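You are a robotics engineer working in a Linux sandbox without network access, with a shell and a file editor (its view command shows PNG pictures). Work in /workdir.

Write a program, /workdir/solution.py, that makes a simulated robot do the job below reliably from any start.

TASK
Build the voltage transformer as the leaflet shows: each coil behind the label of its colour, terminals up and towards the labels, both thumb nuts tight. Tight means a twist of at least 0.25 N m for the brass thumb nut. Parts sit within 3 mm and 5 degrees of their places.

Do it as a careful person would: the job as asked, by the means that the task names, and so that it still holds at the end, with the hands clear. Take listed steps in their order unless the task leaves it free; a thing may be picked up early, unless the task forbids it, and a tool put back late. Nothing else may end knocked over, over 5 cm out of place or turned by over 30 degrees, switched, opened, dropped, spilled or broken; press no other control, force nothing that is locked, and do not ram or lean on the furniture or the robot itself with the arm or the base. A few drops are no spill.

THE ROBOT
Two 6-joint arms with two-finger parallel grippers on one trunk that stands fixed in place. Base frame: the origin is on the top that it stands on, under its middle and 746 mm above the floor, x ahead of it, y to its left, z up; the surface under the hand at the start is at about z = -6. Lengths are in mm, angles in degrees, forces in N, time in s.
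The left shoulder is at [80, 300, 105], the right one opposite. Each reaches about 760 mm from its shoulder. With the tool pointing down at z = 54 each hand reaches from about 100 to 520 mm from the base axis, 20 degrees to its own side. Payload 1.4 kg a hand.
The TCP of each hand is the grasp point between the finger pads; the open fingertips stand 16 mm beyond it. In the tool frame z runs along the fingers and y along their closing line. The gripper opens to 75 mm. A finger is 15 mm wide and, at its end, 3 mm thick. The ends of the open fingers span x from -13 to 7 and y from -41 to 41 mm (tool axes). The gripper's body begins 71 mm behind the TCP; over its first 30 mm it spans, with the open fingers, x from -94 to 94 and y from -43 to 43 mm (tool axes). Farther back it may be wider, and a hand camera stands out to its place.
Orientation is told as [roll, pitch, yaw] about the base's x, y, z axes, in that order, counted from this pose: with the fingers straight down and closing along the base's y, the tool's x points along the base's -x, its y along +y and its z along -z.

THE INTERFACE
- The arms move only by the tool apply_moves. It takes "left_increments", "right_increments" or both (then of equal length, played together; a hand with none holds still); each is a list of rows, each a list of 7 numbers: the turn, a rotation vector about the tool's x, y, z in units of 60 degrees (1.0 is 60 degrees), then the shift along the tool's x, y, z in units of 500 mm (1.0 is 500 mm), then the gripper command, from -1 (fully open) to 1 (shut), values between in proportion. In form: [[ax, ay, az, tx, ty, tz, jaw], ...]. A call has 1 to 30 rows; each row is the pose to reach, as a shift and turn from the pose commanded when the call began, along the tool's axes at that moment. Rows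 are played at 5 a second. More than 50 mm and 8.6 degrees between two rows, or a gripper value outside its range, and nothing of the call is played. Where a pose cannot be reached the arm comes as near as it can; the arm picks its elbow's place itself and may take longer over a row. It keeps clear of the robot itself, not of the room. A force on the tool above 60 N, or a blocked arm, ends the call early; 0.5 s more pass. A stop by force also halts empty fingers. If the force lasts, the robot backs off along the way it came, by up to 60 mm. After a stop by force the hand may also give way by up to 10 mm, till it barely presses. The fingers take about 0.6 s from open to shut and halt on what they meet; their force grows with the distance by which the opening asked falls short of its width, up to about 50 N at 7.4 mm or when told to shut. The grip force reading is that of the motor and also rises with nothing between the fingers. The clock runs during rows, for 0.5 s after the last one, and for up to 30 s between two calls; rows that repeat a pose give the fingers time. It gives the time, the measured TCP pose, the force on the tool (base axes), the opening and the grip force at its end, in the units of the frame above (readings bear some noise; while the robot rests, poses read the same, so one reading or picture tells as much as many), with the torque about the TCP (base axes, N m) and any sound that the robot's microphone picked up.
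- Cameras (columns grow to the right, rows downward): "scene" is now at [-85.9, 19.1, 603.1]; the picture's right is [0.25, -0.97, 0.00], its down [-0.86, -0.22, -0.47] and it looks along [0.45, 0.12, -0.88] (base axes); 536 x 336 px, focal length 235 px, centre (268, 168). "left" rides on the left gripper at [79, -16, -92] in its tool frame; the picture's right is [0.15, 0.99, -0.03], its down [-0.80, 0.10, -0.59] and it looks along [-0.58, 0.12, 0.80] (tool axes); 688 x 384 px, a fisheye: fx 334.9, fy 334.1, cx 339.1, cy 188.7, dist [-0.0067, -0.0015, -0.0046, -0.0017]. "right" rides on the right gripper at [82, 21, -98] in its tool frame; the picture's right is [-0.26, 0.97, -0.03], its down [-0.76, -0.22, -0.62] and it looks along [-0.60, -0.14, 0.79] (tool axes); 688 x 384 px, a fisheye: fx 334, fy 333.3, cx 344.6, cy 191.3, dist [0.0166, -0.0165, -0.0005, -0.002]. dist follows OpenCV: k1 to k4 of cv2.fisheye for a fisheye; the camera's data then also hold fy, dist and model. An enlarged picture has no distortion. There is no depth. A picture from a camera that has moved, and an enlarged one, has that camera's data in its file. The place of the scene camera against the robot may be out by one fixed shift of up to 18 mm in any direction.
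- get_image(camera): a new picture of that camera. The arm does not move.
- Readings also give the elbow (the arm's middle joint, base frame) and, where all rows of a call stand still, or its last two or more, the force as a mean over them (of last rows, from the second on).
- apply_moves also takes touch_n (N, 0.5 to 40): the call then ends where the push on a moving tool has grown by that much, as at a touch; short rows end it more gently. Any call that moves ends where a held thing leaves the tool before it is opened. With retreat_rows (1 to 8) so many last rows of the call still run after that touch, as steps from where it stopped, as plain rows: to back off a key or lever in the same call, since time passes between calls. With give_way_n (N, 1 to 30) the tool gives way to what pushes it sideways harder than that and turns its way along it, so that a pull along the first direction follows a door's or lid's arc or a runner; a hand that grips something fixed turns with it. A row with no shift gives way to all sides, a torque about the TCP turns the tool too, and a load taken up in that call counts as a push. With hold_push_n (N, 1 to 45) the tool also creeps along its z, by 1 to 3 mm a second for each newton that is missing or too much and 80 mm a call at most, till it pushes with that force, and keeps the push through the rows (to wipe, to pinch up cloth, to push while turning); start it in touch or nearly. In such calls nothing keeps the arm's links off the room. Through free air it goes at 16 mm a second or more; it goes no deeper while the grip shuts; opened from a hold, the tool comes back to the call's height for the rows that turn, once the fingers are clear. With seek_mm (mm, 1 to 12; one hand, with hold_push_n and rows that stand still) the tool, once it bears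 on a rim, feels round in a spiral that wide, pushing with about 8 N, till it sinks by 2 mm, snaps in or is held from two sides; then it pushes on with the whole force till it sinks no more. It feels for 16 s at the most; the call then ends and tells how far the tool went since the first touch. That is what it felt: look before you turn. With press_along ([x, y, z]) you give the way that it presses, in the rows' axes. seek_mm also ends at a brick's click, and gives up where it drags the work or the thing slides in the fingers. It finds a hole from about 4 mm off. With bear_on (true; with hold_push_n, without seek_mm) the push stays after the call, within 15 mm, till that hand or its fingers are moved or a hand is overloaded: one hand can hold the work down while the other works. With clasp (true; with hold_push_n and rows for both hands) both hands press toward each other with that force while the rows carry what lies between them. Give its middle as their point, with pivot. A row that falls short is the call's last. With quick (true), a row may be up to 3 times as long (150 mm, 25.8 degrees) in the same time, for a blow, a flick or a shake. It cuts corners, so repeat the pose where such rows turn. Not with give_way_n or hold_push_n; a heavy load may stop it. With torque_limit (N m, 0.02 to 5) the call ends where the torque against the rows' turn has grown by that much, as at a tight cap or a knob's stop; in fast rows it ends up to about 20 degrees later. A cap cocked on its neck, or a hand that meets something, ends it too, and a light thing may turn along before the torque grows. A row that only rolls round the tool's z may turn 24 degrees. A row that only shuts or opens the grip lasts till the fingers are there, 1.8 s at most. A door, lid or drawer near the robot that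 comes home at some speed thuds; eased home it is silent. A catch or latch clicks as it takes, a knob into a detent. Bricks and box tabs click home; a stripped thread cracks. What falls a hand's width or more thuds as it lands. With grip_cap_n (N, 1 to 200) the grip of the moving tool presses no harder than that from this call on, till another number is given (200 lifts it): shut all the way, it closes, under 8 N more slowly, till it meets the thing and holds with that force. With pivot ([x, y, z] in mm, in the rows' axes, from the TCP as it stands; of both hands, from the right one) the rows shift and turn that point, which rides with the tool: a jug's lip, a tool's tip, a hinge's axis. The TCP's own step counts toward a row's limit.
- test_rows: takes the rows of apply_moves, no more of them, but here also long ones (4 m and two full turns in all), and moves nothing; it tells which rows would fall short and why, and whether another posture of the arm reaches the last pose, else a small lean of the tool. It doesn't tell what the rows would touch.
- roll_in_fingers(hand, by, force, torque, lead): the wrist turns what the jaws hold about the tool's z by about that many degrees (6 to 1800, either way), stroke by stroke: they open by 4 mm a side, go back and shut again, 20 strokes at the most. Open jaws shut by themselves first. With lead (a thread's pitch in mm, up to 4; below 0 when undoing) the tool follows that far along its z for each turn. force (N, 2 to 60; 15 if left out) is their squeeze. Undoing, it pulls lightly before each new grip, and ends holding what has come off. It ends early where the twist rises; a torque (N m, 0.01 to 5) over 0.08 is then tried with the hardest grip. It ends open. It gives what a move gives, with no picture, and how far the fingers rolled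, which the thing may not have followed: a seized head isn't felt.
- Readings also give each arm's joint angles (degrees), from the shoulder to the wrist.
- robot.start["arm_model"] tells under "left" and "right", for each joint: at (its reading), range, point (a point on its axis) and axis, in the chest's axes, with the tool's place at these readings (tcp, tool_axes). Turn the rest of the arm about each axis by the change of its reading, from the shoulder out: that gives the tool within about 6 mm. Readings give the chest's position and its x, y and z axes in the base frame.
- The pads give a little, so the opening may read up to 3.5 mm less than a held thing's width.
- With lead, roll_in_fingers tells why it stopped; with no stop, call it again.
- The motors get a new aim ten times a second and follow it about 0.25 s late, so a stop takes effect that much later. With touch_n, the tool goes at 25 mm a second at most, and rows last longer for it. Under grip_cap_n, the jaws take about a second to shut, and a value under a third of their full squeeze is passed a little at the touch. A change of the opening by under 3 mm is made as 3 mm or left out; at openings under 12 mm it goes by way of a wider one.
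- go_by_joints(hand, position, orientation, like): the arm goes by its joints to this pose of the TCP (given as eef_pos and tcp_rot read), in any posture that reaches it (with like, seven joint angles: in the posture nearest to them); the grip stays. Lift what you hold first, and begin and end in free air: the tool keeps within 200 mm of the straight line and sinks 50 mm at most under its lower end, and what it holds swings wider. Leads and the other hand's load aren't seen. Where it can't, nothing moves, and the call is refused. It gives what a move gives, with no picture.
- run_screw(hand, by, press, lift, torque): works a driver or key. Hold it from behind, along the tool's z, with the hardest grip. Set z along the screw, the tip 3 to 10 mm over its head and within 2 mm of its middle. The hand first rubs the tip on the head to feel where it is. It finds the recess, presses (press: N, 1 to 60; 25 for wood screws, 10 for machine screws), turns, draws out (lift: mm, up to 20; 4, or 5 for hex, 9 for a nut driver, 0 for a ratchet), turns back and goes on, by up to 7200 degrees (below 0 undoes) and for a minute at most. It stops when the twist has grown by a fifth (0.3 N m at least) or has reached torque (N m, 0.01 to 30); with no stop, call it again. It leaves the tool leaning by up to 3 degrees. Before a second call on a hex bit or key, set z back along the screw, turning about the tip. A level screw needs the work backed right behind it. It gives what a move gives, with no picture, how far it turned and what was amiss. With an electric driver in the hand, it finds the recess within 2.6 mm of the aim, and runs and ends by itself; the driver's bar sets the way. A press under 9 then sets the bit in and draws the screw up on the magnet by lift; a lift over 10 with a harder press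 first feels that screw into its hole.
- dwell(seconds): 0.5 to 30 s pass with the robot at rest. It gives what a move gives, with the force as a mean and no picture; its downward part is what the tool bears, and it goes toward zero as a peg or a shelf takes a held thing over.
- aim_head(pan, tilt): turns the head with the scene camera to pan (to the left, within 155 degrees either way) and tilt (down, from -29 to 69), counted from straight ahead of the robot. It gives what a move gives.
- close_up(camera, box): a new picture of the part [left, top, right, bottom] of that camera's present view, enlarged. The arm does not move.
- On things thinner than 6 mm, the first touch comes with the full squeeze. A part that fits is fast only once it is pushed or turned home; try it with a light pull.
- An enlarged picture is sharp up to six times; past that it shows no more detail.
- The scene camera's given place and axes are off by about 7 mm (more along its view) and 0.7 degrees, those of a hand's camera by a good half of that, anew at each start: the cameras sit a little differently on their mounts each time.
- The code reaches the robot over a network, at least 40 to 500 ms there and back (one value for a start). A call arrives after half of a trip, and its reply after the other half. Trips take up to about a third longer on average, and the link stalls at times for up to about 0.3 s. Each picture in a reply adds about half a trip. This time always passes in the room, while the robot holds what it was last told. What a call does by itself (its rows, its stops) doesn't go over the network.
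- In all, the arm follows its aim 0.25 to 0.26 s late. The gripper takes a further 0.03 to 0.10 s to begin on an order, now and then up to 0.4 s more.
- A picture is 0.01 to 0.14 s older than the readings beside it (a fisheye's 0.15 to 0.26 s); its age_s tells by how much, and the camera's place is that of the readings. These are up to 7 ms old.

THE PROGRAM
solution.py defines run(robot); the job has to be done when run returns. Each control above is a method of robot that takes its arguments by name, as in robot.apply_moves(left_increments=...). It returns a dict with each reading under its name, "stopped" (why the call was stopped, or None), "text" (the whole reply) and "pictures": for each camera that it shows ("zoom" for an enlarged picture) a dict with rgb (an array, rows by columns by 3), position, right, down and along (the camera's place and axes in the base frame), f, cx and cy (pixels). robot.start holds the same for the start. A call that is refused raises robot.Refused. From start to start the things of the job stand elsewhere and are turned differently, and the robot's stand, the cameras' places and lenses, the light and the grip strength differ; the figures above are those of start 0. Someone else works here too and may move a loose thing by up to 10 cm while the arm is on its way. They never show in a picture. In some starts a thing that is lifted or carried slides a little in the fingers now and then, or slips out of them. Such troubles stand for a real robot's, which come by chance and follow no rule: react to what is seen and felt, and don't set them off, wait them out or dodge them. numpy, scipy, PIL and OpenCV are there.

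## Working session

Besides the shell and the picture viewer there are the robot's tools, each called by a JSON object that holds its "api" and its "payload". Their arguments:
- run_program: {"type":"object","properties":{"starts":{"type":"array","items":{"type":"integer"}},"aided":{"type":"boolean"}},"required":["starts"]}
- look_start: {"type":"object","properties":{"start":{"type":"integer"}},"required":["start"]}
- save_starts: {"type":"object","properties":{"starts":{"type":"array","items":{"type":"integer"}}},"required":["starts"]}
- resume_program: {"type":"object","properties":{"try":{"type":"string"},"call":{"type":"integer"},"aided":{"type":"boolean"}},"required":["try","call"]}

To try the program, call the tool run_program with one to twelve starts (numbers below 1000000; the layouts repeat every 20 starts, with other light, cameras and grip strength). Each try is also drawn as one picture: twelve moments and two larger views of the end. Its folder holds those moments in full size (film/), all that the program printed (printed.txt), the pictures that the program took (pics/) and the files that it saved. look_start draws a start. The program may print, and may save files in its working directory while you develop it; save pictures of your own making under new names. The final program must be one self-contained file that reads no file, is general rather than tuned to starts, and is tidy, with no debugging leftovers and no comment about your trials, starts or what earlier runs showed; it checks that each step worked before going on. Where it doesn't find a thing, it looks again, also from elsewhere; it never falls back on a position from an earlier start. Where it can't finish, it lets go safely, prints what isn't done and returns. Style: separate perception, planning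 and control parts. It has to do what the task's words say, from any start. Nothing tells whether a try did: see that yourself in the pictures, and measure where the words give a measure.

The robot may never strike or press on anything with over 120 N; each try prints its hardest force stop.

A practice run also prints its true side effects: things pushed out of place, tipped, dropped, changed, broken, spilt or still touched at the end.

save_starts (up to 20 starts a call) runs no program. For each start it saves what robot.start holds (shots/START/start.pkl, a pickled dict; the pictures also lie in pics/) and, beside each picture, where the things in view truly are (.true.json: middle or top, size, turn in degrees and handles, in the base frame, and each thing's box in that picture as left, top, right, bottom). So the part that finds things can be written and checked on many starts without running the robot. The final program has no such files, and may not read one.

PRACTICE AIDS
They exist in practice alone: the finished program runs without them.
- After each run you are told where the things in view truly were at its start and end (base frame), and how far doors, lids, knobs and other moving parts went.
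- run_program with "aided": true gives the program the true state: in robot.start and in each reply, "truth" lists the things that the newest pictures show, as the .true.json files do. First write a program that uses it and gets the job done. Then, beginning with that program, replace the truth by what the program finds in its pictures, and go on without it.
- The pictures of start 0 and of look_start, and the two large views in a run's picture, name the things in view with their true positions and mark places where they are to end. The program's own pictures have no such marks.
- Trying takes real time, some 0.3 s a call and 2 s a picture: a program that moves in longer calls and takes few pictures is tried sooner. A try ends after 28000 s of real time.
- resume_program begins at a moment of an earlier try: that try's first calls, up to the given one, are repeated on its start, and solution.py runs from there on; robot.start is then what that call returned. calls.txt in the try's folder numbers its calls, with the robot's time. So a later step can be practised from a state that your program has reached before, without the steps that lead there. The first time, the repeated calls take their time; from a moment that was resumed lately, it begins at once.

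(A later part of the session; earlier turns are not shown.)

```bash
cd /workdir && cat src/d_vision.py src/e_world.py
```

```text
# ======================================================================================
# Perception: fitting a shape to the edges in a picture
# ======================================================================================

# Each colour as ranges of log(red / green) and log(blue / green).
COLOURS = {
    "green": ((-3.0, -0.2), (-3.0, -0.08)),
    "red": ((0.62, 4.0), (-0.7, 0.5)),
    "blue": ((-3.0, -0.2), (0.28, 3.0)),
    "buff": ((-0.12, 0.3), (-0.48, -0.08)),
    "brass": ((-0.14, 0.55), (-3.0, -0.42)),
    "brown": ((0.16, 0.7), (-0.75, -0.06)),
    "grey": ((-0.24, 0.16), (-0.14, 0.22)),
    "paper": ((-0.24, 0.2), (-0.3, 0.2)),
}


def has_colour(rgb, *names):
    red, green, blue = np.moveaxis(np.log(rgb + 8), -1, 0)
    return np.any([(reds[0] < red - green) & (red - green < reds[1])
                   & (blues[0] < blue - green) & (blue - green < blues[1])
                   for reds, blues in map(COLOURS.get, names)], axis=0)


def camera_pose(picture):
    left, _, right = np.linalg.svd(
        np.column_stack([picture["right"], picture["down"], picture["along"]]))
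    pose = shift(*picture["position"])
    pose[:3, :3] = left @ right
    return pose


class View:
    """A picture. Points and poses are given in the camera's frame."""

    def __init__(self, picture):
        self.rgb = np.asarray(picture["rgb"], np.float32)
        self.focal = picture["f"]
        self.fisheye = picture["dist"] if picture.get("model") == "fisheye" else None
        self.centre = np.array([picture["cx"], picture["cy"]]) - 0.5
        self.size = np.array(self.rgb.shape[1::-1])
        self.told_pose = camera_pose(picture)
        self.smooth = cv2.GaussianBlur(self.rgb, (0, 0), 0.7)

    def project(self, points):
        if self.fisheye is None:
            return self.focal * points[..., :2] / np.maximum(points[..., 2:], 1.0) + self.centre
        angle = np.arctan2(norm(points[..., :2], axis=-1, keepdims=True), points[..., 2:]).clip(0, 1.4)
        angle *= np.polyval([*self.fisheye[::-1], 1], angle ** 2)
        return self.focal * angle * unit(points[..., :2]) + self.centre

    def holds(self, pixels, border=2):
        return ((pixels >= border) & (pixels <= self.size - 1 - border)).all(axis=-1)

    @staticmethod
    def sample(image, pixels):
        return cv2.remap(image, pixels.astype(np.float32), None, cv2.INTER_LINEAR,
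                         borderMode=cv2.BORDER_REPLICATE)

    def covered(self, screens):
        """The pixels behind the screens, each of which is (body, pose, margin)."""
        mask = np.zeros(self.rgb.shape[:2], np.uint8)
        for body, pose, margin in screens:
            for solid in body.solids:
                points = carry(pose, solid.corners)[:, None] + margin * np.array([X, Y, -X, -Y])
                points = points[points[..., 2] > 10]
                if len(points):
                    cv2.fillConvexPoly(mask, cv2.convexHull(self.project(points).astype(np.int32)), 1)
        return mask

    def edge_field(self, scale):
        """In the shrunk picture: each edge's doubled angle as a vector of length up to one."""
        small = cv2.resize(self.rgb, None, fx=scale, fy=scale, interpolation=cv2.INTER_AREA)
        small = 100 * np.log(cv2.GaussianBlur(small, (0, 0), 0.8) + 60)
        dx, dy = (cv2.Sobel(small, cv2.CV_32F, *order, scale=0.125) for order in ((1, 0), (0, 1)))
        xx, yy, xy = (dx * dx).sum(axis=2), (dy * dy).sum(axis=2), (dx * dy).sum(axis=2)
        return np.dstack([xx - yy, 2 * xy]) / (xx + yy + 9.0)[..., None]

    def edges_across(self, pixels, normals, reach):
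        """Along each normal: the offsets of the colour steps there, and their strengths."""
        offsets = np.arange(-reach - 2, reach + 3)
        spots = pixels[:, None] + offsets[None, :, None] * normals[:, None]
        along = (normals[:, ::-1] * (1, -1))[:, None]
        profile = np.mean([self.sample(self.smooth, spots + k * along) for k in (-3, -1.5, 0, 1.5, 3)],
                          axis=0)
        slope = norm(profile[:, 2:] - profile[:, :-2], axis=2) / 2
        before, here, after = slope[:, :-2], slope[:, 1:-1], slope[:, 2:]
        floor = np.clip(3.5 * np.percentile(slope, 15), 1.2, 3.5)
        peak = (here > before) & (here >= after) & (here > floor)
        peak &= here > 0.3 * cv2.dilate(here, np.ones((1, 7), np.uint8))
        fine = 0.5 * (before - after) / np.minimum(before - 2 * here + after, -1e-6)
        return offsets[2:-2] + np.where(peak, fine, 0.0), np.where(peak, here, 0.0)


@dataclass
class Fit:
    pose: np.ndarray  # of the thing, in the camera's frame
    information: np.ndarray  # inverse covariance of a twist of that pose, by the picture alone
    support: float  # share of the expected edge points that were found
    count: int  # number of edge points expected


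class Tracker:
    """Fits one shape to one view without distortion, in which screens may hide it."""

    def __init__(self, view, shape, screens=()):
        self.view, self.shape, self.screens = view, shape, screens

    def unhidden(self, points):
        free = (points[:, 2] > 20) & self.view.holds(self.view.project(points), 4)
        rays = unit(points)
        for body, pose, margin in self.screens:
            near = free & (norm(np.cross(rays, carry(pose, body.middle)), axis=1)
                           < body.radius + 2 * margin)
            if near.any():
                back = inverse(pose)
                local = carry(back, points[near])
                free[near] = ~np.any([solid.hides(local, back[:3, 3], margin)
                                      for solid in body.solids], axis=0)
        return free

    def expect(self, pose):
        """The pixels of the edge points in sight, their normals, their spread in pixels and how
        they move along their normals with a twist of the pose."""
        local, directions, blurs = self.shape.seen_from(inverse(pose)[:3, 3])
        keep = self.unhidden(carry(pose, local))
        local, directions, blurs = local[keep], directions[keep] @ pose[:3, :3].T, blurs[keep]
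        points = carry(pose, local)
        pixels = self.view.project(points)
        tangents = self.view.project(points + directions) - pixels
        zoom = self.view.focal / points[:, 2]
        normals = unit(tangents)[:, ::-1] * (1, -1)
        pull = np.c_[normals, -(normals * points[:, :2]).sum(axis=1) / points[:, 2]]
        pull = zoom[:, None] * pull @ pose[:3, :3]
        slopes = np.c_[np.radians(np.cross(local, pull)), pull]
        spread = np.hypot(0.4, zoom * np.hypot(0.06, blurs))
        keep = norm(tangents, axis=1) > 0.25 * zoom
        return pixels[keep], normals[keep], spread[keep], slopes[keep]

    def search(self, poses, reach, keep=3):
        """Slides each pose across the picture by up to reach mm; gives the best matches."""
        middle = self.shape.edges[:, :3].mean(axis=0)
        zoom = self.view.focal / carry(poses[0], middle)[2]
        scale = min(1.0, 1 / (0.45 * self.shape.step * zoom))
        span = math.ceil(reach * zoom * scale)
        edge_field = np.pad(self.view.edge_field(scale), ((span + 1,) * 2, (span + 1,) * 2, (0, 0)))
        found = []
        for pose in poses:
            pixels, normals, _, _ = self.expect(pose)
            if len(pixels) < 12:
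                continue
            cells = np.round((pixels + 0.5) * scale - 0.5).astype(int) + 1
            low, high = cells.min(axis=0), cells.max(axis=0) + 1
            pattern = np.zeros((*(high - low)[::-1], 2), np.float32)
            doubled = np.c_[normals[:, 0] ** 2 - normals[:, 1] ** 2, 2 * normals.prod(axis=1)]
            np.add.at(pattern, tuple((cells - low).T[::-1]), doubled)
            window = edge_field[low[1]:high[1] + 2 * span, low[0]:high[0] + 2 * span]
            _, score, _, spot = cv2.minMaxLoc(cv2.matchTemplate(window, pattern, cv2.TM_CCORR))
            slide = (np.array(spot) - span) / scale * carry(pose, middle)[2] / self.view.focal
            found.append((score / (len(pixels) + 10), shift(*slide) @ pose))
        return [pose for _, pose in sorted(found, key=lambda item: -item[0])[:keep]]

    def refine(self, pose, expected, covariance, widths=(2.0, 1.4, 1.0, 0.6, 0.3, 0.15, 0, 0)):
        """Draws the pose onto the nearest edges, from widths (mm) away, held by what is expected."""
        prior = np.linalg.inv(covariance)
        fit = Fit(pose, np.zeros((6, 6)), 0.0, 0)
        for width in widths:
            pixels, normals, spread, slopes = self.expect(pose)
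            if len(pixels) < 12:
                return Fit(pose, np.zeros((6, 6)), 0.0, len(pixels))
            spread = np.hypot(spread, width * self.view.focal / norm(pose[:3, 3]))
            offsets, strengths = self.view.edges_across(
                pixels, normals, int(3 + 2.5 * np.percentile(spread, 80)))
            worth = strengths / (strengths + 6.0)
            away = to_twist(inverse(expected) @ pose)
            change, rows = np.zeros(6), np.arange(len(pixels))
            for _ in range(4):
                misses = (offsets - (slopes @ change)[:, None]) / spread[:, None]
                merit = worth / (1 + misses ** 2 / 4) ** 2
                best = merit.argmax(axis=1)
                weighted = slopes.T * merit[rows, best] / spread ** 2 / 4
                information = weighted @ slopes
                change = np.linalg.solve(information + prior,
                                         weighted @ offsets[rows, best] - prior @ away)
            pose = pose @ from_twist(change)
            hits = (strengths[rows, best] > 0) & (np.abs(misses[rows, best]) < 2.2)
            fit = Fit(pose, information, hits.mean(), len(pixels))
        return fit

    def colour_share(self, pose, colour):
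        """How much of the shape's unhidden area has this colour."""
        points = carry(pose, self.shape.seen_from(inverse(pose)[:3, 3])[0])
        middle = carry(pose, self.shape.edges[:, :3].mean(axis=0))
        points = np.linspace(points, middle * points[:, 2:] / middle[2], 7)[1:4].reshape(-1, 3)
        pixels = self.view.project(points[self.unhidden(points)])
        if not len(pixels):
            return 0.0
        return has_colour(self.view.sample(self.view.smooth, pixels[None]), colour).mean()

    def coloured(self, pose, spots, colours):
        """For each spot of the shape: 1 if it has one of the colours, -1 if not, 0 if hidden."""
        spots = np.array(spots)
        points, eye = carry(pose, spots), inverse(pose)[:3, 3]
        lifted = spots + 1.5 * Z
        seen = self.unhidden(points) & ~np.any([solid.hides(lifted, eye, 0)
                                                for solid in self.shape.solids], axis=0)
        rgb = self.view.sample(self.view.smooth, self.view.project(points)[None])[0]
        return seen * np.where(has_colour(rgb, *colours), 1, -1)


# ======================================================================================
# Perception: what is known of the table, the things and the robot's own errors
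# ======================================================================================

class Belief:
    """A Kalman filter over named groups of numbers, corrected by measured poses."""

    def __init__(self):
        self.slots, self.mean, self.covariance = {}, np.zeros(0), np.zeros((0, 0))

    def __getitem__(self, name):
        return self.mean[self.slots[name]]

    def reset(self, name, spread, mean=0.0):
        if name not in self.slots:
            self.slots[name] = len(self.mean) + np.arange(len(spread))
            self.mean = np.pad(self.mean, (0, len(spread)))
            self.covariance = np.pad(self.covariance, (0, len(spread)))
        self.fade(name, spread, 0.0)
        self.mean[self.slots[name]] = mean

    def fade(self, name, spread, kept):
        slots = self.slots[name]
        self.mean[slots] *= kept
        self.covariance[slots] *= kept
        self.covariance[:, slots] *= kept
        self.loosen(name, math.sqrt(1 - kept ** 2) * np.array(spread))

    def loosen(self, name, spread):
        self.covariance[self.slots[name], self.slots[name]] += np.square(spread)

    def slopes(self, predict):
        """How the predicted pose twists with each number."""
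        back, step = inverse(predict()), 1e-3
        changes = []
        for slot in range(len(self.mean)):
            self.mean[slot] += step
            changes.append(back @ predict())
            self.mean[slot] -= step
        changes = np.array(changes) / step
        return np.c_[np.degrees(changes[:, (2, 0, 1), (1, 2, 0)]), changes[:, :3, 3]].T

    def doubt(self, predict):
        """The covariance of a twist of the predicted pose."""
        slopes = self.slopes(predict)
        return slopes @ self.covariance @ slopes.T

    def correct(self, predict, measured, noise, gate=60.0):
        """Takes in a measured pose, unless it is too unlikely."""
        slopes, before = self.slopes(predict), self.mean
        weight = np.linalg.inv(slopes @ self.covariance @ slopes.T + noise)
        miss = to_twist(inverse(predict()) @ measured)
        trace("miss", miss, miss @ weight @ miss)
        if miss @ weight @ miss > gate:
            return False
        gain = self.covariance @ slopes.T @ weight
        for _ in range(3):
            miss = to_twist(inverse(predict()) @ measured)
            self.mean = before + gain @ (miss + slopes @ (self.mean - before))
        kept = np.eye(len(before)) - gain @ slopes
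        self.covariance = kept @ self.covariance @ kept.T + gain @ noise @ gain.T
        return True


@dataclass(eq=False)
class Thing:
    kind: Kind
    place: str = None  # "table", "core", "left", "right", or None while that isn't known
    local: np.ndarray = None  # its pose in that place's frame
    tumbled: bool = False  # whether it last lay on another face than its bottom
    last_seen: np.ndarray = None  # its pose when it was lost
    shape: Shape = field(init=False)  # the core's grows with the parts on it

    def __post_init__(self):
        self.shape = self.kind.shape


def weight_on(joints):
    """Roughly how hard the arm's own weight turns each joint."""
    upper, fore, hand = np.radians(np.moveaxis(np.cumsum(joints[..., 1:4], axis=-1), -1, 0))
    swing = np.radians(joints[..., 4])
    wrist = -np.sin(hand) * (0.4 + 0.6 * np.cos(swing))
    elbow = np.cos(fore - 0.24) + 0.3 * wrist
    return np.stack([0 * swing, elbow + 1.5 * np.sin(upper), elbow, wrist,
                     -np.sin(swing) * np.cos(hand), 0 * swing], axis=-1)


class ArmState:
    """Where an arm truly is, given what its motors read and the errors learnt so far."""

    WANDER = (0.2, 0.25, 0.25, 0.4, 0.35, 0.3)

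    def __init__(self, side, belief, start):
        self.side, self.belief = side, belief
        self.told_mount = inverse(read_tool(start, side)) @ camera_pose(start["pictures"][side])
        self.palm = palm_body(self.told_mount)
        belief.reset((side, "root"), (0.5, 0.8, 0.3, 7, 3, 4), (0, -0.7, 0, 0, 0, 2))
        belief.reset((side, "offsets"), (0.8, 0.8, 1.2, 3.0, 2.0, 2.5))
        belief.reset((side, "flex"), [0.5] * 6, 0.4)
        belief.reset((side, "play"), [0.2] * 6, (0.12, 0.3, 0, 0, 0.15, 0))
        belief.reset((side, "wander"), self.WANDER)
        belief.reset((side, "mount"), (0.5, 0.5, 0.5, 3, 3, 6))
        self.motors, self.trailing = read_joints(start, side), 0.0
        self.take(start)

    def take(self, reading):
        motors = solve_joints(shift(*-arm_root(self.side)) @ read_tool(reading, self.side))
        moved = norm(motors - self.motors)
        if moved > 0.05:
            self.belief.fade((self.side, "wander"), self.WANDER, 0.95 * math.exp(-moved / 60))
        self.trailing = np.clip(self.trailing - (motors[0] - self.motors[0]) / 0.2, -1, 1)
        self.motors = motors
        self.opening = reading[self.side + "_grip_width"]

    def error(self, joints):
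        offsets, flex, play, wander = (self.belief[self.side, name]
                                       for name in ("offsets", "flex", "play", "wander"))
        weight = weight_on(joints)
        flank = np.tanh(weight / 0.08)
        flank[..., 0] = self.trailing
        return offsets + flex * weight + play * flank + wander

    def motors_for(self, joints):
        return joints - self.error(joints - self.error(joints - self.error(joints)))

    def joints_for(self, tools):
        return solve_joints(inverse(self.root) @ tools)

    @property
    def root(self):
        return shift(*arm_root(self.side)) @ from_twist(self.belief[self.side, "root"])

    @property
    def joints(self):
        return self.motors + self.error(self.motors)

    @property
    def tool(self):
        return self.root @ link_poses(self.joints)[-1]

    @property
    def mount(self):
        return self.told_mount @ from_twist(self.belief[self.side, "mount"])

    def bodies(self, joints, opening):
        """Upper arm, forearm, wrist, palm and fingers, each with its pose."""
        poses = self.root @ link_poses(joints)
        return list(zip([*LINK_BODIES, self.palm, finger_body(round(opening))], [*poses, poses[-1]]))


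class World:
    """All that is known, in a frame near the base frame in which the table is level."""

    def __init__(self, start):
        self.belief = Belief()
        self.belief.reset("table", [8.0], -5.0)
        self.belief.reset("head", (0.6, 0.6, 0.6, 5, 5, 9))
        self.belief.reset("mast", (7, 7, 7))
        self.told_head = camera_pose(start["pictures"]["scene"])
        self.arms = {side: ArmState(side, self.belief, start) for side in SIDES}
        self.things = [Thing(kind) for kind in (LEAFLET, CORE, RED_COIL, BLUE_COIL, COLLAR, COLLAR,
                                                NUT, NUT, BAR, YOKE)]
        self.leaflet, self.core = self.things[:2]
        self.red_side = 0  # below zero: the red label is at the core's -x end
        self.table_outline = np.array([arm_root(side)[:2] + (x, 0) for side in SIDES for x in both(40)])

    def take(self, reading):
        for arm in self.arms.values():
            arm.take(reading)

    @property
    def table_height(self):
        return self.belief["table"][0]

    def camera(self, name):
        if name in self.arms:
            return self.arms[name].tool @ self.arms[name].mount
        return shift(*self.belief["mast"]) @ self.told_head @ from_twist(self.belief["head"])

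    def on_table(self, x, y, yaw):
        return shift(x, y, self.table_height) @ turn(yaw * Z)

    def frame(self, thing):
        if thing.place == "table":
            return shift(z=self.table_height) @ from_twist(self.belief[thing])
        return self.pose(self.core) if thing.place == "core" else self.arms[thing.place].tool

    def pose(self, thing):
        return self.frame(thing) @ thing.local

    def put(self, thing, place, pose):
        thing.place = place
        thing.local = inverse(self.frame(thing)) @ pose

    def lay(self, thing, pose, spread, flat=True):
        """Notes that the thing lies on the table at about that pose: flat, or propped on something."""
        loose = 0.0 if flat else spread
        self.belief.reset(thing, (loose, loose, spread, spread, spread, loose), (0, 0, 0, *pose[:2, 3], 0))
        self.put(thing, "table", thing.shape.levelled(pose, self.table_height) if flat else pose)
        thing.tumbled = pose[2, 2] < 0.7

    def off_seat(self, part, seat):
        """The twist from a seat on the core to the part."""
        return to_twist(inverse(self.pose(self.core) @ seat) @ self.pose(part))

    def lose(self, thing):
        thing.last_seen, thing.place = self.pose(thing), None

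    def fasten(self, part, seat):
        """Makes a seated part one with the core, within the play that it has there."""
        pose = part.shape.levelled(part.local, seat[2, 3])
        pose[:2, 3] = np.clip(pose[:2, 3], seat[:2, 3] - SEAT_PLAY, seat[:2, 3] + SEAT_PLAY)
        self.core.shape = self.core.shape.joined(part.shape, pose)
        self.things.remove(part)

    def held_by(self, side):
        return next((thing for thing in self.things if thing.place == side), None)

    def lying(self):
        return [thing for thing in self.things if thing.place == "table"]

    def lost(self):
        return [thing for thing in self.things if not thing.place]

    def widen_table(self, points):
        points = np.vstack([self.table_outline, points])
        self.table_outline = points[ConvexHull(points).vertices]

    def overhang(self, points):
        """How far each point lies outside the table's outline."""
        along = unit(np.roll(self.table_outline, -1, axis=0) - self.table_outline)
        outward = along[:, ::-1] * (1, -1)
        return (points[..., :2] @ outward.T - (self.table_outline * outward).sum(axis=1)).max(axis=-1)

    def fixtures(self):
        return [(MAST, np.eye(4)), (HEAD, np.eye(4))] + [(ARM_FOOT, shift(*arm_root(side))) for side in SIDES]
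```

```bash
cd /workdir && cat src/f_eyes.py src/h_control.py
```

```text
# ======================================================================================
# Perception: finding and following things with the three cameras
# ======================================================================================

class TableMap:
    """The table top as one camera sees it, drawn from above."""

    CELL = 3.0

    def __init__(self, world, camera, views):
        self.world, self.views = world, views
        self.eye = world.camera(camera)
        xs, ys = np.meshgrid(np.arange(-300, 1000, self.CELL), np.arange(-900, 900, self.CELL))
        self.points = np.dstack([xs, ys, np.full(xs.shape, world.table_height)])
        self.pixels = [view.project(carry(inverse(self.eye), self.points)) for view in views]
        self.rgb = self.gather([view.smooth for view in views])
        self.green = has_colour(cv2.blur(self.rgb, (3, 3)), "green")
        solid = cv2.erode(self.green.astype(np.uint8), np.ones((7, 7), np.uint8))
        for outline in cv2.findContours(solid, cv2.RETR_EXTERNAL, cv2.CHAIN_APPROX_SIMPLE)[0]:
            if cv2.contourArea(outline) * self.CELL ** 2 > 8000:
                corners = cv2.approxPolyDP(cv2.convexHull(outline), 2, True)[:, 0]
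                world.widen_table(self.points[corners[:, 1], corners[:, 0], :2])
        self.on_table = world.overhang(self.points) < 10

    def gather(self, images):
        result = np.zeros(self.points.shape[:2] + images[0].shape[2:], images[0].dtype)
        for view, pixels, image in zip(self.views, self.pixels, images):
            inside = view.holds(pixels, -0.6)
            result[inside] = view.sample(image, pixels)[inside]
        return result

    def patches(self, kind, screens, keep=4):
        """The likeliest places of the kind, by patches of its colour and size amid the green."""
        free = (self.gather([1 - view.covered(screens) for view in self.views]) > 0) & self.on_table
        mask = (has_colour(self.rgb, kind.colour) & free).astype(np.uint8)
        size = kind.shape.body.high - kind.shape.body.low
        mask = cv2.morphologyEx(mask, cv2.MORPH_OPEN, np.ones((2, 2), np.uint8))
        grown = cv2.dilate(mask, np.ones((7, 7), np.uint8))
        count, labels, _, middles = cv2.connectedComponentsWithStats(grown)
        area, rim, green = (np.bincount(labels[cells], minlength=count) for cells in
                            (mask > 0, free & (mask == 0), free & (mask == 0) & self.green))
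        share = (area + 1e-3) * self.CELL ** 2 / (size[0] * size[1])
        merit = np.minimum(share, 1.5 / share) * (0.2 + green / (rim + 1))
        places = []
        for label in np.argsort(-merit)[:keep]:
            if merit[label] > 0.1:
                point = self.points[0, 0] + self.CELL * np.r_[middles[label], 0]
                sight = self.eye[:3, 3] - point
                places.append((point + sight * min(0.7 * size[2], 30) / sight[2])[:2])
        return places


def leaflet_places(world, view, eye, screens, keep=3):
    """The likeliest poses of the leaflet: a printed board that is lighter than all around it."""
    shade = np.log(view.smooth.min(axis=2) + 20)
    light = cv2.morphologyEx(shade, cv2.MORPH_CLOSE, np.ones((7, 7)))
    layers = np.dstack([light, cv2.blur(light - shade, (21, 21))])
    layers[view.covered(screens) > 0] = np.nan
    layers = np.pad(layers, ((1, 1), (1, 1), (0, 0)), constant_values=np.nan)
    edges = LEAFLET.shape.edges[::4]
    inward = np.cross(edges[:, 6:9], edges[:, 3:6])
    spots = np.mgrid[0:1000:16, -800:800:16, 0:1].reshape(3, -1).T
    spots = spots[world.overhang(spots) < 60]
    found = []
    for yaw in range(0, 360, 4):
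        pose = inverse(eye) @ world.on_table(0, 0, yaw)
        outer, inner, middle = (view.sample(layers, 1 + view.project(
            carry(pose, edges[:, :3] + depth * inward) + (spots @ eye[:3, :3])[:, None]).clip(-1, view.size))
            for depth in (-18, 18, 80))
        merit = (np.nansum(np.clip((inner - outer)[..., 0] - 0.1, -0.3, 0.4), axis=1)
                 + np.nansum(np.clip(10 * middle[..., 1] - 0.4, -0.3, 0.1), axis=1))
        found.append((merit.max(), world.on_table(*spots[merit.argmax(), :2], yaw)))
    return [pose for _, pose in sorted(found, key=lambda item: -item[0])[:keep]]


class Eyes:
    """Takes pictures and brings the world's knowledge up to date with them."""

    SURE = 0.75  # the share of a shape's edges that leaves no doubt
    PLAY_IN_HAND = (1.0, 3.0, 1.0, 2.0, 0.7, 2.0)  # spreads of a twist in the tool's frame
    PLAY_ON_CORE = (1.5, 1.5, 2.0, 0.8, 0.8, 3.0)  # and in the core's

    def __init__(self, robot, world):
        self.robot, self.world, self.head = robot, world, None
        self.lenses = {name: View(picture) for name, picture in robot.start["pictures"].items()}

    def aim_head(self, pan, tilt):
        if (pan, tilt) != self.head:
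            self.head = pan, tilt
            self.robot.aim_head(pan=float(pan), tilt=float(tilt))
            self.world.take(self.robot.dwell(seconds=0.5))
            self.picture("scene")

    def picture(self, camera, box=None):
        if box is None:
            view = View(self.robot.get_image(camera=camera)["pictures"][camera])
        else:
            box = [int(edge) for edge in box]
            view = View(self.robot.close_up(camera=camera, box=box)["pictures"]["zoom"])
        if camera == "scene":
            self.world.told_head = view.told_pose
        return view

    def close_up(self, camera, points, margin):
        """An enlarged view of points given in the camera's frame, or None if they are out of it."""
        lens = self.lenses[camera]
        points = points[lens.holds(lens.project(points)) & (unit(points)[:, 2] > 0.65)]
        if len(points) < 12:
            return None
        pixels = lens.project(points[:, None] + margin * np.array([X, Y, -X, -Y])).reshape(-1, 2)
        low, high = pixels.min(axis=0), pixels.max(axis=0)
        half = np.maximum(high - low, lens.size / 6) / 2
        corners = np.clip((low + high) / 2 + [-half, half], 0, lens.size)
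        return self.picture(camera, corners.ravel())

    def screens(self, camera, but=None):
        """What may hide a thing from the camera."""
        world = self.world
        screens = [(body, pose, 4.0) for body, pose in world.fixtures() if body is not HEAD]
        for side, arm in world.arms.items():
            bodies = arm.bodies(arm.joints, arm.opening)
            screens += ([(*bodies[0], 5.0), (*bodies[-1], 1.5)] if side == camera
                        else [(body, pose, 5.0) for body, pose in bodies])
        screens += [(thing.shape.body, world.pose(thing), 6.0 if thing.kind is LEAFLET else 1.0)
                    for thing in world.things if thing.place and thing is not but]
        back = inverse(world.camera(camera))
        return [(body, back @ pose, margin) for body, pose, margin in screens]

    def match(self, tracker, expected, covariance, turns=(np.zeros(3),)):
        """The best fit near the expected pose; turns are rotation vectors to try about it."""
        spread = np.sqrt(np.diag(covariance))
        fits = [tracker.refine(expected, expected, covariance)] if spread[3:].max() < 5 else []
        if not fits or fits[0].support < self.SURE:
            sight = unit(expected[:3, 3])
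            depth = math.sqrt(sight @ expected[:3, :3] @ covariance[3:, 3:] @ expected[:3, :3].T @ sight)
            middle = shift(*tracker.shape.edges[:, :3].mean(axis=0))
            starts = [shift(*(k * depth * sight)) @ expected @ middle @ turn(vector) @ inverse(middle)
                      for k in ((-1.5, 0, 1.5) if depth > 0.015 * norm(expected[:3, 3]) else (0,))
                      for vector in turns]
            fits += [tracker.refine(pose, expected, covariance, (3, 2, 2, 1.4, 1, 0.6, 0.3, 0.15, 0, 0))
                     for pose in tracker.search(starts, 4 + 3 * spread[3:].max())]
        return max(fits, key=lambda fit: fit.support, default=Fit(expected, np.zeros((6, 6)), 0.0, 0))

    @staticmethod
    def enough(thing, camera):
        """The share of its edges that has to be found of a thing that is where it is expected."""
        return 0.7 if camera in SIDES and thing.kind is not CORE else 0.52

    def believe(self, predict, fit, roughness=1.0):
        floor = roughness * np.repeat([0.15, 0.1 + norm(fit.pose[:3, 3]) / 800], 3)
        noise = 2 * np.linalg.inv(fit.information + 1e-4 * np.eye(6)) + np.diag(floor ** 2)
        return self.world.belief.correct(predict, fit.pose, noise)

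    def seen_by(self, camera, thing):
        return lambda: inverse(self.world.camera(camera)) @ self.world.pose(thing)

    def measure_mount(self, side):
        """Learns how the hand's camera sits, from its view of the open fingers."""
        arm, shape = self.world.arms[side], fingertip_shape()

        def predict():
            return inverse(arm.mount)

        view = self.close_up(side, carry(predict(), shape.edges[:, :3]), 12)
        fit = self.match(Tracker(view, shape), predict(), self.world.belief.doubt(predict))
        return fit.support > 0.65 and self.believe(predict, fit)

    def in_sight(self, thing, camera):
        """The thing's edge points that the camera should see, in its frame."""
        pose = self.seen_by(camera, thing)()
        edges = carry(pose, thing.shape.seen_from(inverse(pose)[:3, 3])[0])
        tracker = Tracker(self.lenses[camera], thing.shape, self.screens(camera, thing))
        return edges[tracker.unhidden(edges) & (unit(edges)[:, 2] > 0.65)]

    def follow(self, thing, camera, view=None):
        """Measures a thing that stands on the table. None: hidden; False: not where it was."""
        edges = self.in_sight(thing, camera)
        if len(edges) < 40:
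            return None
        predict = self.seen_by(camera, thing)
        covariance = self.world.belief.doubt(predict) + np.diag([0.3, 0.3, 0.3, 1, 1, 1])
        spread = np.sqrt(np.diag(covariance))
        view = view or self.close_up(camera, edges, 6 + 3 * spread[3:].max())
        tracker = Tracker(view, thing.shape, self.screens(camera, thing))
        yaws = spread[2] * np.array([-1.5, 0, 1.5] if spread[2] > 1.2 else [0])
        fit = self.match(tracker, predict(), covariance, np.outer(yaws, Z))
        trace("follow", thing, camera, view, fit, tracker.screens, predict())
        if fit.count < 35:
            return None
        if fit.support < self.enough(thing, camera) or not self.believe(predict, fit):
            return False
        if thing.kind is CORE:
            red, blue = (tracker.coloured(fit.pose, LABEL_SPOTS, [colour]) for colour in ("red", "blue"))
            self.world.red_side += np.sign(np.array(LABEL_SPOTS)[:, 0]) @ (red - blue)
        return True

    def inspect(self, part, camera, view=None, play=1.0):
        """Measures a part in a hand or on the core. None: hidden; False: not there."""
        edges = self.in_sight(part, camera)
        if len(edges) < 25:
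            return None
        spread = play * np.array(self.PLAY_ON_CORE if part.place == "core" else self.PLAY_IN_HAND)
        axes = np.kron(np.eye(2), part.local[:3, :3].T)
        loosest = spread[:3].argmax()
        turns = np.outer(spread[loosest] * np.arange(-4, 5), axes[:3, loosest])
        tracker = Tracker(view or self.close_up(camera, edges, 12), part.shape, self.screens(camera, part))
        expected = self.seen_by(camera, part)()
        fit = self.match(tracker, expected, axes @ np.diag(spread ** 2) @ axes.T, turns)
        trace("inspect", part, camera, tracker.view, fit, tracker.screens, expected)
        if fit.support < self.enough(part, camera) or fit.count < 20:
            return False
        self.world.put(part, part.place, self.world.camera(camera) @ fit.pose)
        return True

    def compare(self, part, camera):
        """Measures the core and a part on it or over it in one picture."""
        core = self.world.core
        view = self.close_up(camera, np.vstack([self.in_sight(thing, camera) for thing in (part, core)]), 8)
        if view is None:
            return None
        self.follow(core, camera, view)
        return self.inspect(part, camera, view)

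    def right_way_round(self, tracker, kind, pose, up):
        """Of the poses with the same outline, the one that the marks bear out, or None."""
        ways = [pose @ turn(yaw * Z) for yaw in np.arange(0, 360, 360 / kind.lookalikes)]
        if up @ pose[:3, 2] < 0.7:
            ways += [way @ shift(z=COIL_HEIGHT) @ turn(180 * X) for way in ways]
        votes = [tracker.coloured(way, kind.marks, kind.mark_colours).mean() for way in ways]
        trace("votes", votes)
        return ways[np.argmax(votes)] if max(votes) >= sorted(votes)[-2] + 0.5 else None

    def identify(self, thing, camera, guesses, reach, flat=True):
        """Looks closely for a thing at about the guessed poses."""
        world, kind, eye = self.world, thing.kind, self.world.camera(camera)
        guesses = [inverse(eye) @ pose for pose in guesses]
        view = self.close_up(camera, np.vstack([carry(pose, thing.shape.body.points[::7]) for pose in guesses]), reach)
        if view is None:
            return False
        tracker = Tracker(view, thing.shape, self.screens(camera, thing))
        covariance = np.diag([1, 1, 10, 30, 30, 15] if flat else [10, 10, 10, 30, 30, 30]) ** 2.0
        widths = max(1.0, thing.shape.step / 3) * np.array([3, 3, 2, 2, 1.4, 1, 0.6, 0.3, 0.15, 0, 0])
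        fits = []
        for pose in tracker.search(guesses, reach, 4 if flat else 14):
            pose[:3, 3] *= 1 + (world.table_height - thing.shape.bottom(eye @ pose)) / (eye[2, :3] @ pose[:3, 3])
            fits.append(tracker.refine(pose, pose, covariance, widths))
        fit = max(fits, key=lambda fit: (fit.support - 0.5) * fit.count, default=None)
        if fit is None:
            return False
        trace("identify", thing, camera, view, fit, tracker.screens, fit.pose)
        whole = len(thing.shape.seen_from(inverse(fit.pose)[:3, 3])[0])
        if (fit.support < kind.clarity or fit.support * fit.count < (0.2 if kind is LEAFLET else 0.4) * whole
                or tracker.colour_share(fit.pose, kind.colour) < 0.25):
            return False
        if kind.marks:
            pose = self.right_way_round(tracker, kind, fit.pose, eye[2, :3])
            if pose is None:
                return False
            fit = tracker.refine(pose, pose, covariance)
        pose = eye @ fit.pose
        if not flat:
            off = to_twist(inverse(pose) @ thing.shape.levelled(pose, world.table_height))
            flat = norm(off[:3]) < 4 and norm(off[3:]) < 2 + norm(fit.pose[:3, 3]) / 60
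            trace("lies", kind.name, flat, off, pose[2, :3])
        world.lay(thing, pose, 30.0, flat)
        if not self.believe(self.seen_by(camera, thing), fit, 12 if kind is LEAFLET else 1):
            world.lose(thing)
        return thing.place is not None

    def identify_at(self, thing, camera, place, fallen):
        """Looks closely for a thing at a place on the table: upright, or lying anyhow if fallen."""
        kind, radius = thing.kind, thing.shape.body.radius
        poses = [turn(yaw * Z) for yaw in np.arange(0, 360 / kind.lookalikes, 360 / radius)]
        if fallen:
            poses += [turn(yaw * Z) @ rest for rest in kind.rests[1:3] for yaw in np.arange(0, 360, 360 / radius)]
            poses += [turn(15 * axis) @ pose for pose in poses for axis in (X, Y, -X, -Y)]
        guesses = [self.world.on_table(*place, 0) @ shift(z=-thing.shape.bottom(pose)) @ pose for pose in poses]
        return self.identify(thing, camera, guesses, 10 + 0.4 * radius, not fallen)

    def search(self, camera, fallen=False):
        """Looks for all lost things in the camera's present view."""
        world = self.world
        whole = self.picture(camera)
        half = whole.size // 2
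        views = [whole] if camera in SIDES else [self.picture(camera, [*(half * at), *(half * at + half)])
                                                 for at in itertools.product((0, 1), repeat=2)]
        table = TableMap(world, camera, views)
        for thing in world.lost():
            screens = self.screens(camera)
            if thing.kind is LEAFLET:
                self.identify(thing, camera, leaflet_places(world, whole, table.eye, screens), 25)
            elif thing.kind is not YOKE or world.core.place:
                for place in table.patches(thing.kind, screens):
                    if self.identify_at(thing, camera, place, fallen and thing is not world.core):
                        break

    def blind_spots(self, thing, count=6):
        """Where a hand's camera should look for a lost thing: where it was, then where the head can't see."""
        world = self.world
        known = [world.pose(other)[:3, 3] for other in world.lying()] or [300 * X]
        start = np.mean(known, axis=0) if thing.last_seen is None else thing.last_seen[:3, 3]
        start = np.r_[start[:2], world.table_height + 15]
        spots = np.mgrid[-100:820:30, -660:661:30, 0:1].reshape(3, -1).T + start * Z
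        tracker = Tracker(self.lenses["scene"], None, self.screens("scene"))
        spots = spots[~tracker.unhidden(carry(inverse(world.camera("scene")), spots))]
        spots = np.vstack([start, spots[free_radius(world, thing, spots[:, :2]) > 8]])
        return spread_out(spots, -norm(spots - start, axis=1), 130, count)


# ======================================================================================
# Control: moving the arms
# ======================================================================================

HARDEST, SPINNING_SQUEEZE = 200.0, 15.0  # N
TIGHT = 0.42  # N m: the 0.25 that the job asks for, and a margin for the rough reading


class Setback(Exception):
    """A step went wrong in a way that a new attempt may mend."""


class NoPath(Setback):
    """The arm can't get to a posture, and hasn't moved."""


class Arm:
    """Drives one arm to true poses, making up for its learnt errors, its sag and its friction."""

    def __init__(self, robot, world, side, aims):
        self.robot, self.world, self.side, self.state = robot, world, side, world.arms[side]
        self.aims = aims  # the motor angles last commanded, of both arms
        self.lead = np.zeros(6)  # how far the command has to lie beyond the wanted motor angles
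        self.wanted = self.state.motors
        self.opening = FULL_OPENING
        self.reading = robot.start

    def rows(self, aims, opening):
        """Motor angles as the rows of one call."""
        back = inverse(link_poses(self.aims[self.side])[-1])
        twists = np.array([to_twist(back @ link_poses(aim)[-1]) for aim in aims]) / np.repeat([60, 500], 3)
        return {self.side + "_increments": np.insert(twists, 6, 1 - 2 * opening / FULL_OPENING, axis=1).tolist()}

    def reaches(self, tool):
        """Whether the robot, which keeps clear of itself, would take the tool there."""
        aims = np.linspace(self.aims[self.side], self.state.motors_for(self.state.joints_for(tool)), 9)
        short = re.search(r"fall short: row ([\d, ]+)", self.robot.test_rows(**self.rows(aims, self.opening))["text"])
        return not short or str(len(aims)) not in short[1]

    def send(self, aims, opening, **options):
        """Plays one call; tells what kept the arm from its end, if anything."""
        self.reading = self.robot.apply_moves(**self.rows(aims, opening), **options)
        self.world.take(self.reading)
        self.aims[self.side], self.opening = aims[-1], opening
        if self.reading["stopped"]:
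            self.aims.update({side: arm.motors for side, arm in self.world.arms.items()})
        elif "out of reach" in self.reading["text"] and norm((aims[-1] - self.lead - self.state.motors) * LEVERS) > 12:
            self.aims[self.side], self.lead = self.state.motors, np.zeros(6)
            return "the arm doesn't get there"
        return self.reading["stopped"]

    def aims_along(self, path, step):
        """Motor angles for rows that lead through the postures, at most step mm apart."""
        aims = [self.aims[self.side]]
        for joints in path:
            self.wanted = self.state.motors_for(joints)
            aim = np.clip(self.wanted + self.lead, JOINT_LOW - 1, JOINT_HIGH + 1)
            tools = [link_poses(between)[-1] for between in np.linspace(aims[-1], aim, 5)]
            twists = 4 * np.array([to_twist(inverse(a) @ b) for a, b in zip(tools, tools[1:])])
            count = max(pieces(norm(twists[:, :3], axis=1).max(), 7.0), pieces(norm(twists[:, 3:], axis=1).max(), step))
            aims += list(np.linspace(aims[-1], aim, count + 1)[1:])
        return aims[1:]

    def follow(self, path, step=30.0, rest=2, **options):
        aims = self.aims_along(path, step)
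        aims += aims[-1:] * rest
        for rows in np.array_split(aims, pieces(len(aims), 30)):
            stop = self.send(rows, self.opening, **options)
            load = self.world.held_by(self.side)
            if load and (self.state.opening < 8 or "left the tool" in (stop or "")):
                trace("SLIP", load.kind.name, self.world.pose(load)[:3, 3])
                self.world.lose(load)
                raise Setback(f"the {load.kind.name} slipped out of the fingers")
            if stop:
                raise Setback(stop)

    def travel(self, goal, short_by=0.0):
        """Goes to a posture on a clear path, or stops that far before its end."""
        path = plan_path(self.world, self.side, goal, max(self.opening, self.state.opening))
        if path is None:
            raise NoPath("the arm has no clear path")
        path.insert(0, self.state.joints)
        gone = np.cumsum([0, *norm(np.diff(path, axis=0) * LEVERS, axis=1)])
        end = gone[-1] - short_by
        if end > 0:
            last = np.array([np.interp(end, gone, angles) for angles in np.transpose(path)])
            self.follow(path[1:np.searchsorted(gone, end)] + [last])

    def glide(self, tool, step=8.0, rest=2, **options):
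        """Moves the tool on a straight line."""
        here = self.state.tool
        count = pieces(norm(tool[:3, 3] - here[:3, 3]), 15)
        tools = np.array([blend(here, tool, share) for share in np.linspace(0, 1, count + 1)[1:]])
        self.follow(self.state.joints_for(tools), step, rest, **options)

    @contextlib.contextmanager
    def excursion(self):
        """Brings the tool straight back to where it is now, whatever happens in between."""
        tool = self.state.tool
        try:
            yield
        finally:
            self.glide(tool, 10)

    def lag(self):
        """By what shift the tool has come to rest short of where it was sent."""
        return (link_poses(self.wanted)[-1] - link_poses(self.state.motors)[-1])[:3, 3]

    def learn_lead(self, gain=0.7, bearing=False):
        """Makes up for the last move's lag in the next. While bearing on something, not in height."""
        wanted = self.wanted
        if bearing:
            wanted = solve_joints(shift(z=-self.lag()[2]) @ link_poses(wanted)[-1])
        self.lead = np.clip(self.lead + gain * (wanted - self.state.motors), -6, 6)

    def settle(self, tool, tolerance=1.2):
        for _ in range(5):
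            self.glide(tool)
            self.learn_lead()
            if norm(self.lag() * (1, 1, 1.5)) < tolerance:
                break

    def twist(self, point):
        """The moment on the tool about the upright through the point, in N m."""
        lever = (self.state.tool[:3, 3] - point) / 1000
        return self.reading[self.side + "_moment"][2] + np.cross(lever, self.reading[self.side + "_wrist_force"])[2]

    def open(self, opening):
        self.send([self.aims[self.side]] * 4, min(opening, FULL_OPENING))

    def shut(self, force):
        self.send([self.aims[self.side]] * 7, 0.0, grip_cap_n=force)

    def grasp(self, width, force):
        """Shuts the fingers on something that wide, or else opens them again."""
        opening = self.opening
        self.shut(force)
        trace("width", self.state.opening, self.reading[self.side + "_finger_force"])
        if not -8 < self.state.opening - width < 3:
            self.open(opening)
            raise Setback("the fingers missed their hold")

    def fold(self):
        if norm((self.state.joints - FOLDED) * LEVERS) > 25:
            self.lead = np.zeros(6)
            self.travel(FOLDED)


class Wrench:
    """A hand that turns a thumb nut on its stud. Angles count clockwise from a stroke's middle."""

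    def __init__(self, arm, nut, seat, grip, half_stroke):
        self.arm, self.world, self.nut, self.seat = arm, arm.world, nut, seat
        self.grip, self.half_stroke = grip, half_stroke
        self.angle, self.step = 0.0, 10.0
        self.idle_twist = 0.1  # what the turning hand reads with nothing in it

    @property
    def height(self):
        return self.world.off_seat(self.nut, self.seat)[5]

    def tool(self, angle):
        return self.world.pose(self.world.core) @ self.seat @ shift(z=self.height) @ turn(-angle * Z) @ self.grip

    def sweep(self, end):
        """Turns the hand to that angle and gives the twist that it reads there."""
        angles = np.linspace(self.angle, end, pieces(abs(end - self.angle), 6.5) + 1)[1:]
        self.angle = end
        self.arm.follow(self.arm.state.joints_for(np.array([self.tool(angle) for angle in angles])))
        return self.arm.twist(self.world.pose(self.nut)[:3, 3])

    def swing_back(self):
        self.sweep(-self.half_stroke)
        self.arm.learn_lead(0.4)

    @contextlib.contextmanager
    def gripping(self, force):
        self.arm.shut(force)
        try:
            yield
        finally:
            self.arm.open(STROKE_OPENING)

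    def spin(self):
        """A stroke with a grip so light that it slips once the nut is down."""
        with self.gripping(SPINNING_SQUEEZE):
            self.sweep(self.half_stroke)
        self.nut.local = shift(z=-THREAD_PITCH * self.half_stroke / 180) @ self.nut.local

    def tighten(self):
        """A stroke in small steps with the hardest grip; tells whether the nut is tight."""
        twists = [0.0]
        with self.gripping(HARDEST):
            while self.angle < self.half_stroke and np.mean(twists[-2:]) < self.idle_twist + TIGHT + 0.05:
                twists.append(self.sweep(min(self.half_stroke, self.angle + self.step)))
                if twists[-1] > self.idle_twist + 0.12:
                    self.step = 3.0
        trace("twists", np.array(twists))
        if twists[-1] < self.idle_twist + TIGHT:
            return False
        end = self.angle
        self.idle_twist = np.mean([self.sweep(end - back) for back in (9, 6, 3, 0)][2:])
        trace("idle", self.idle_twist)
        return np.mean(twists[-2:]) > self.idle_twist + TIGHT
```

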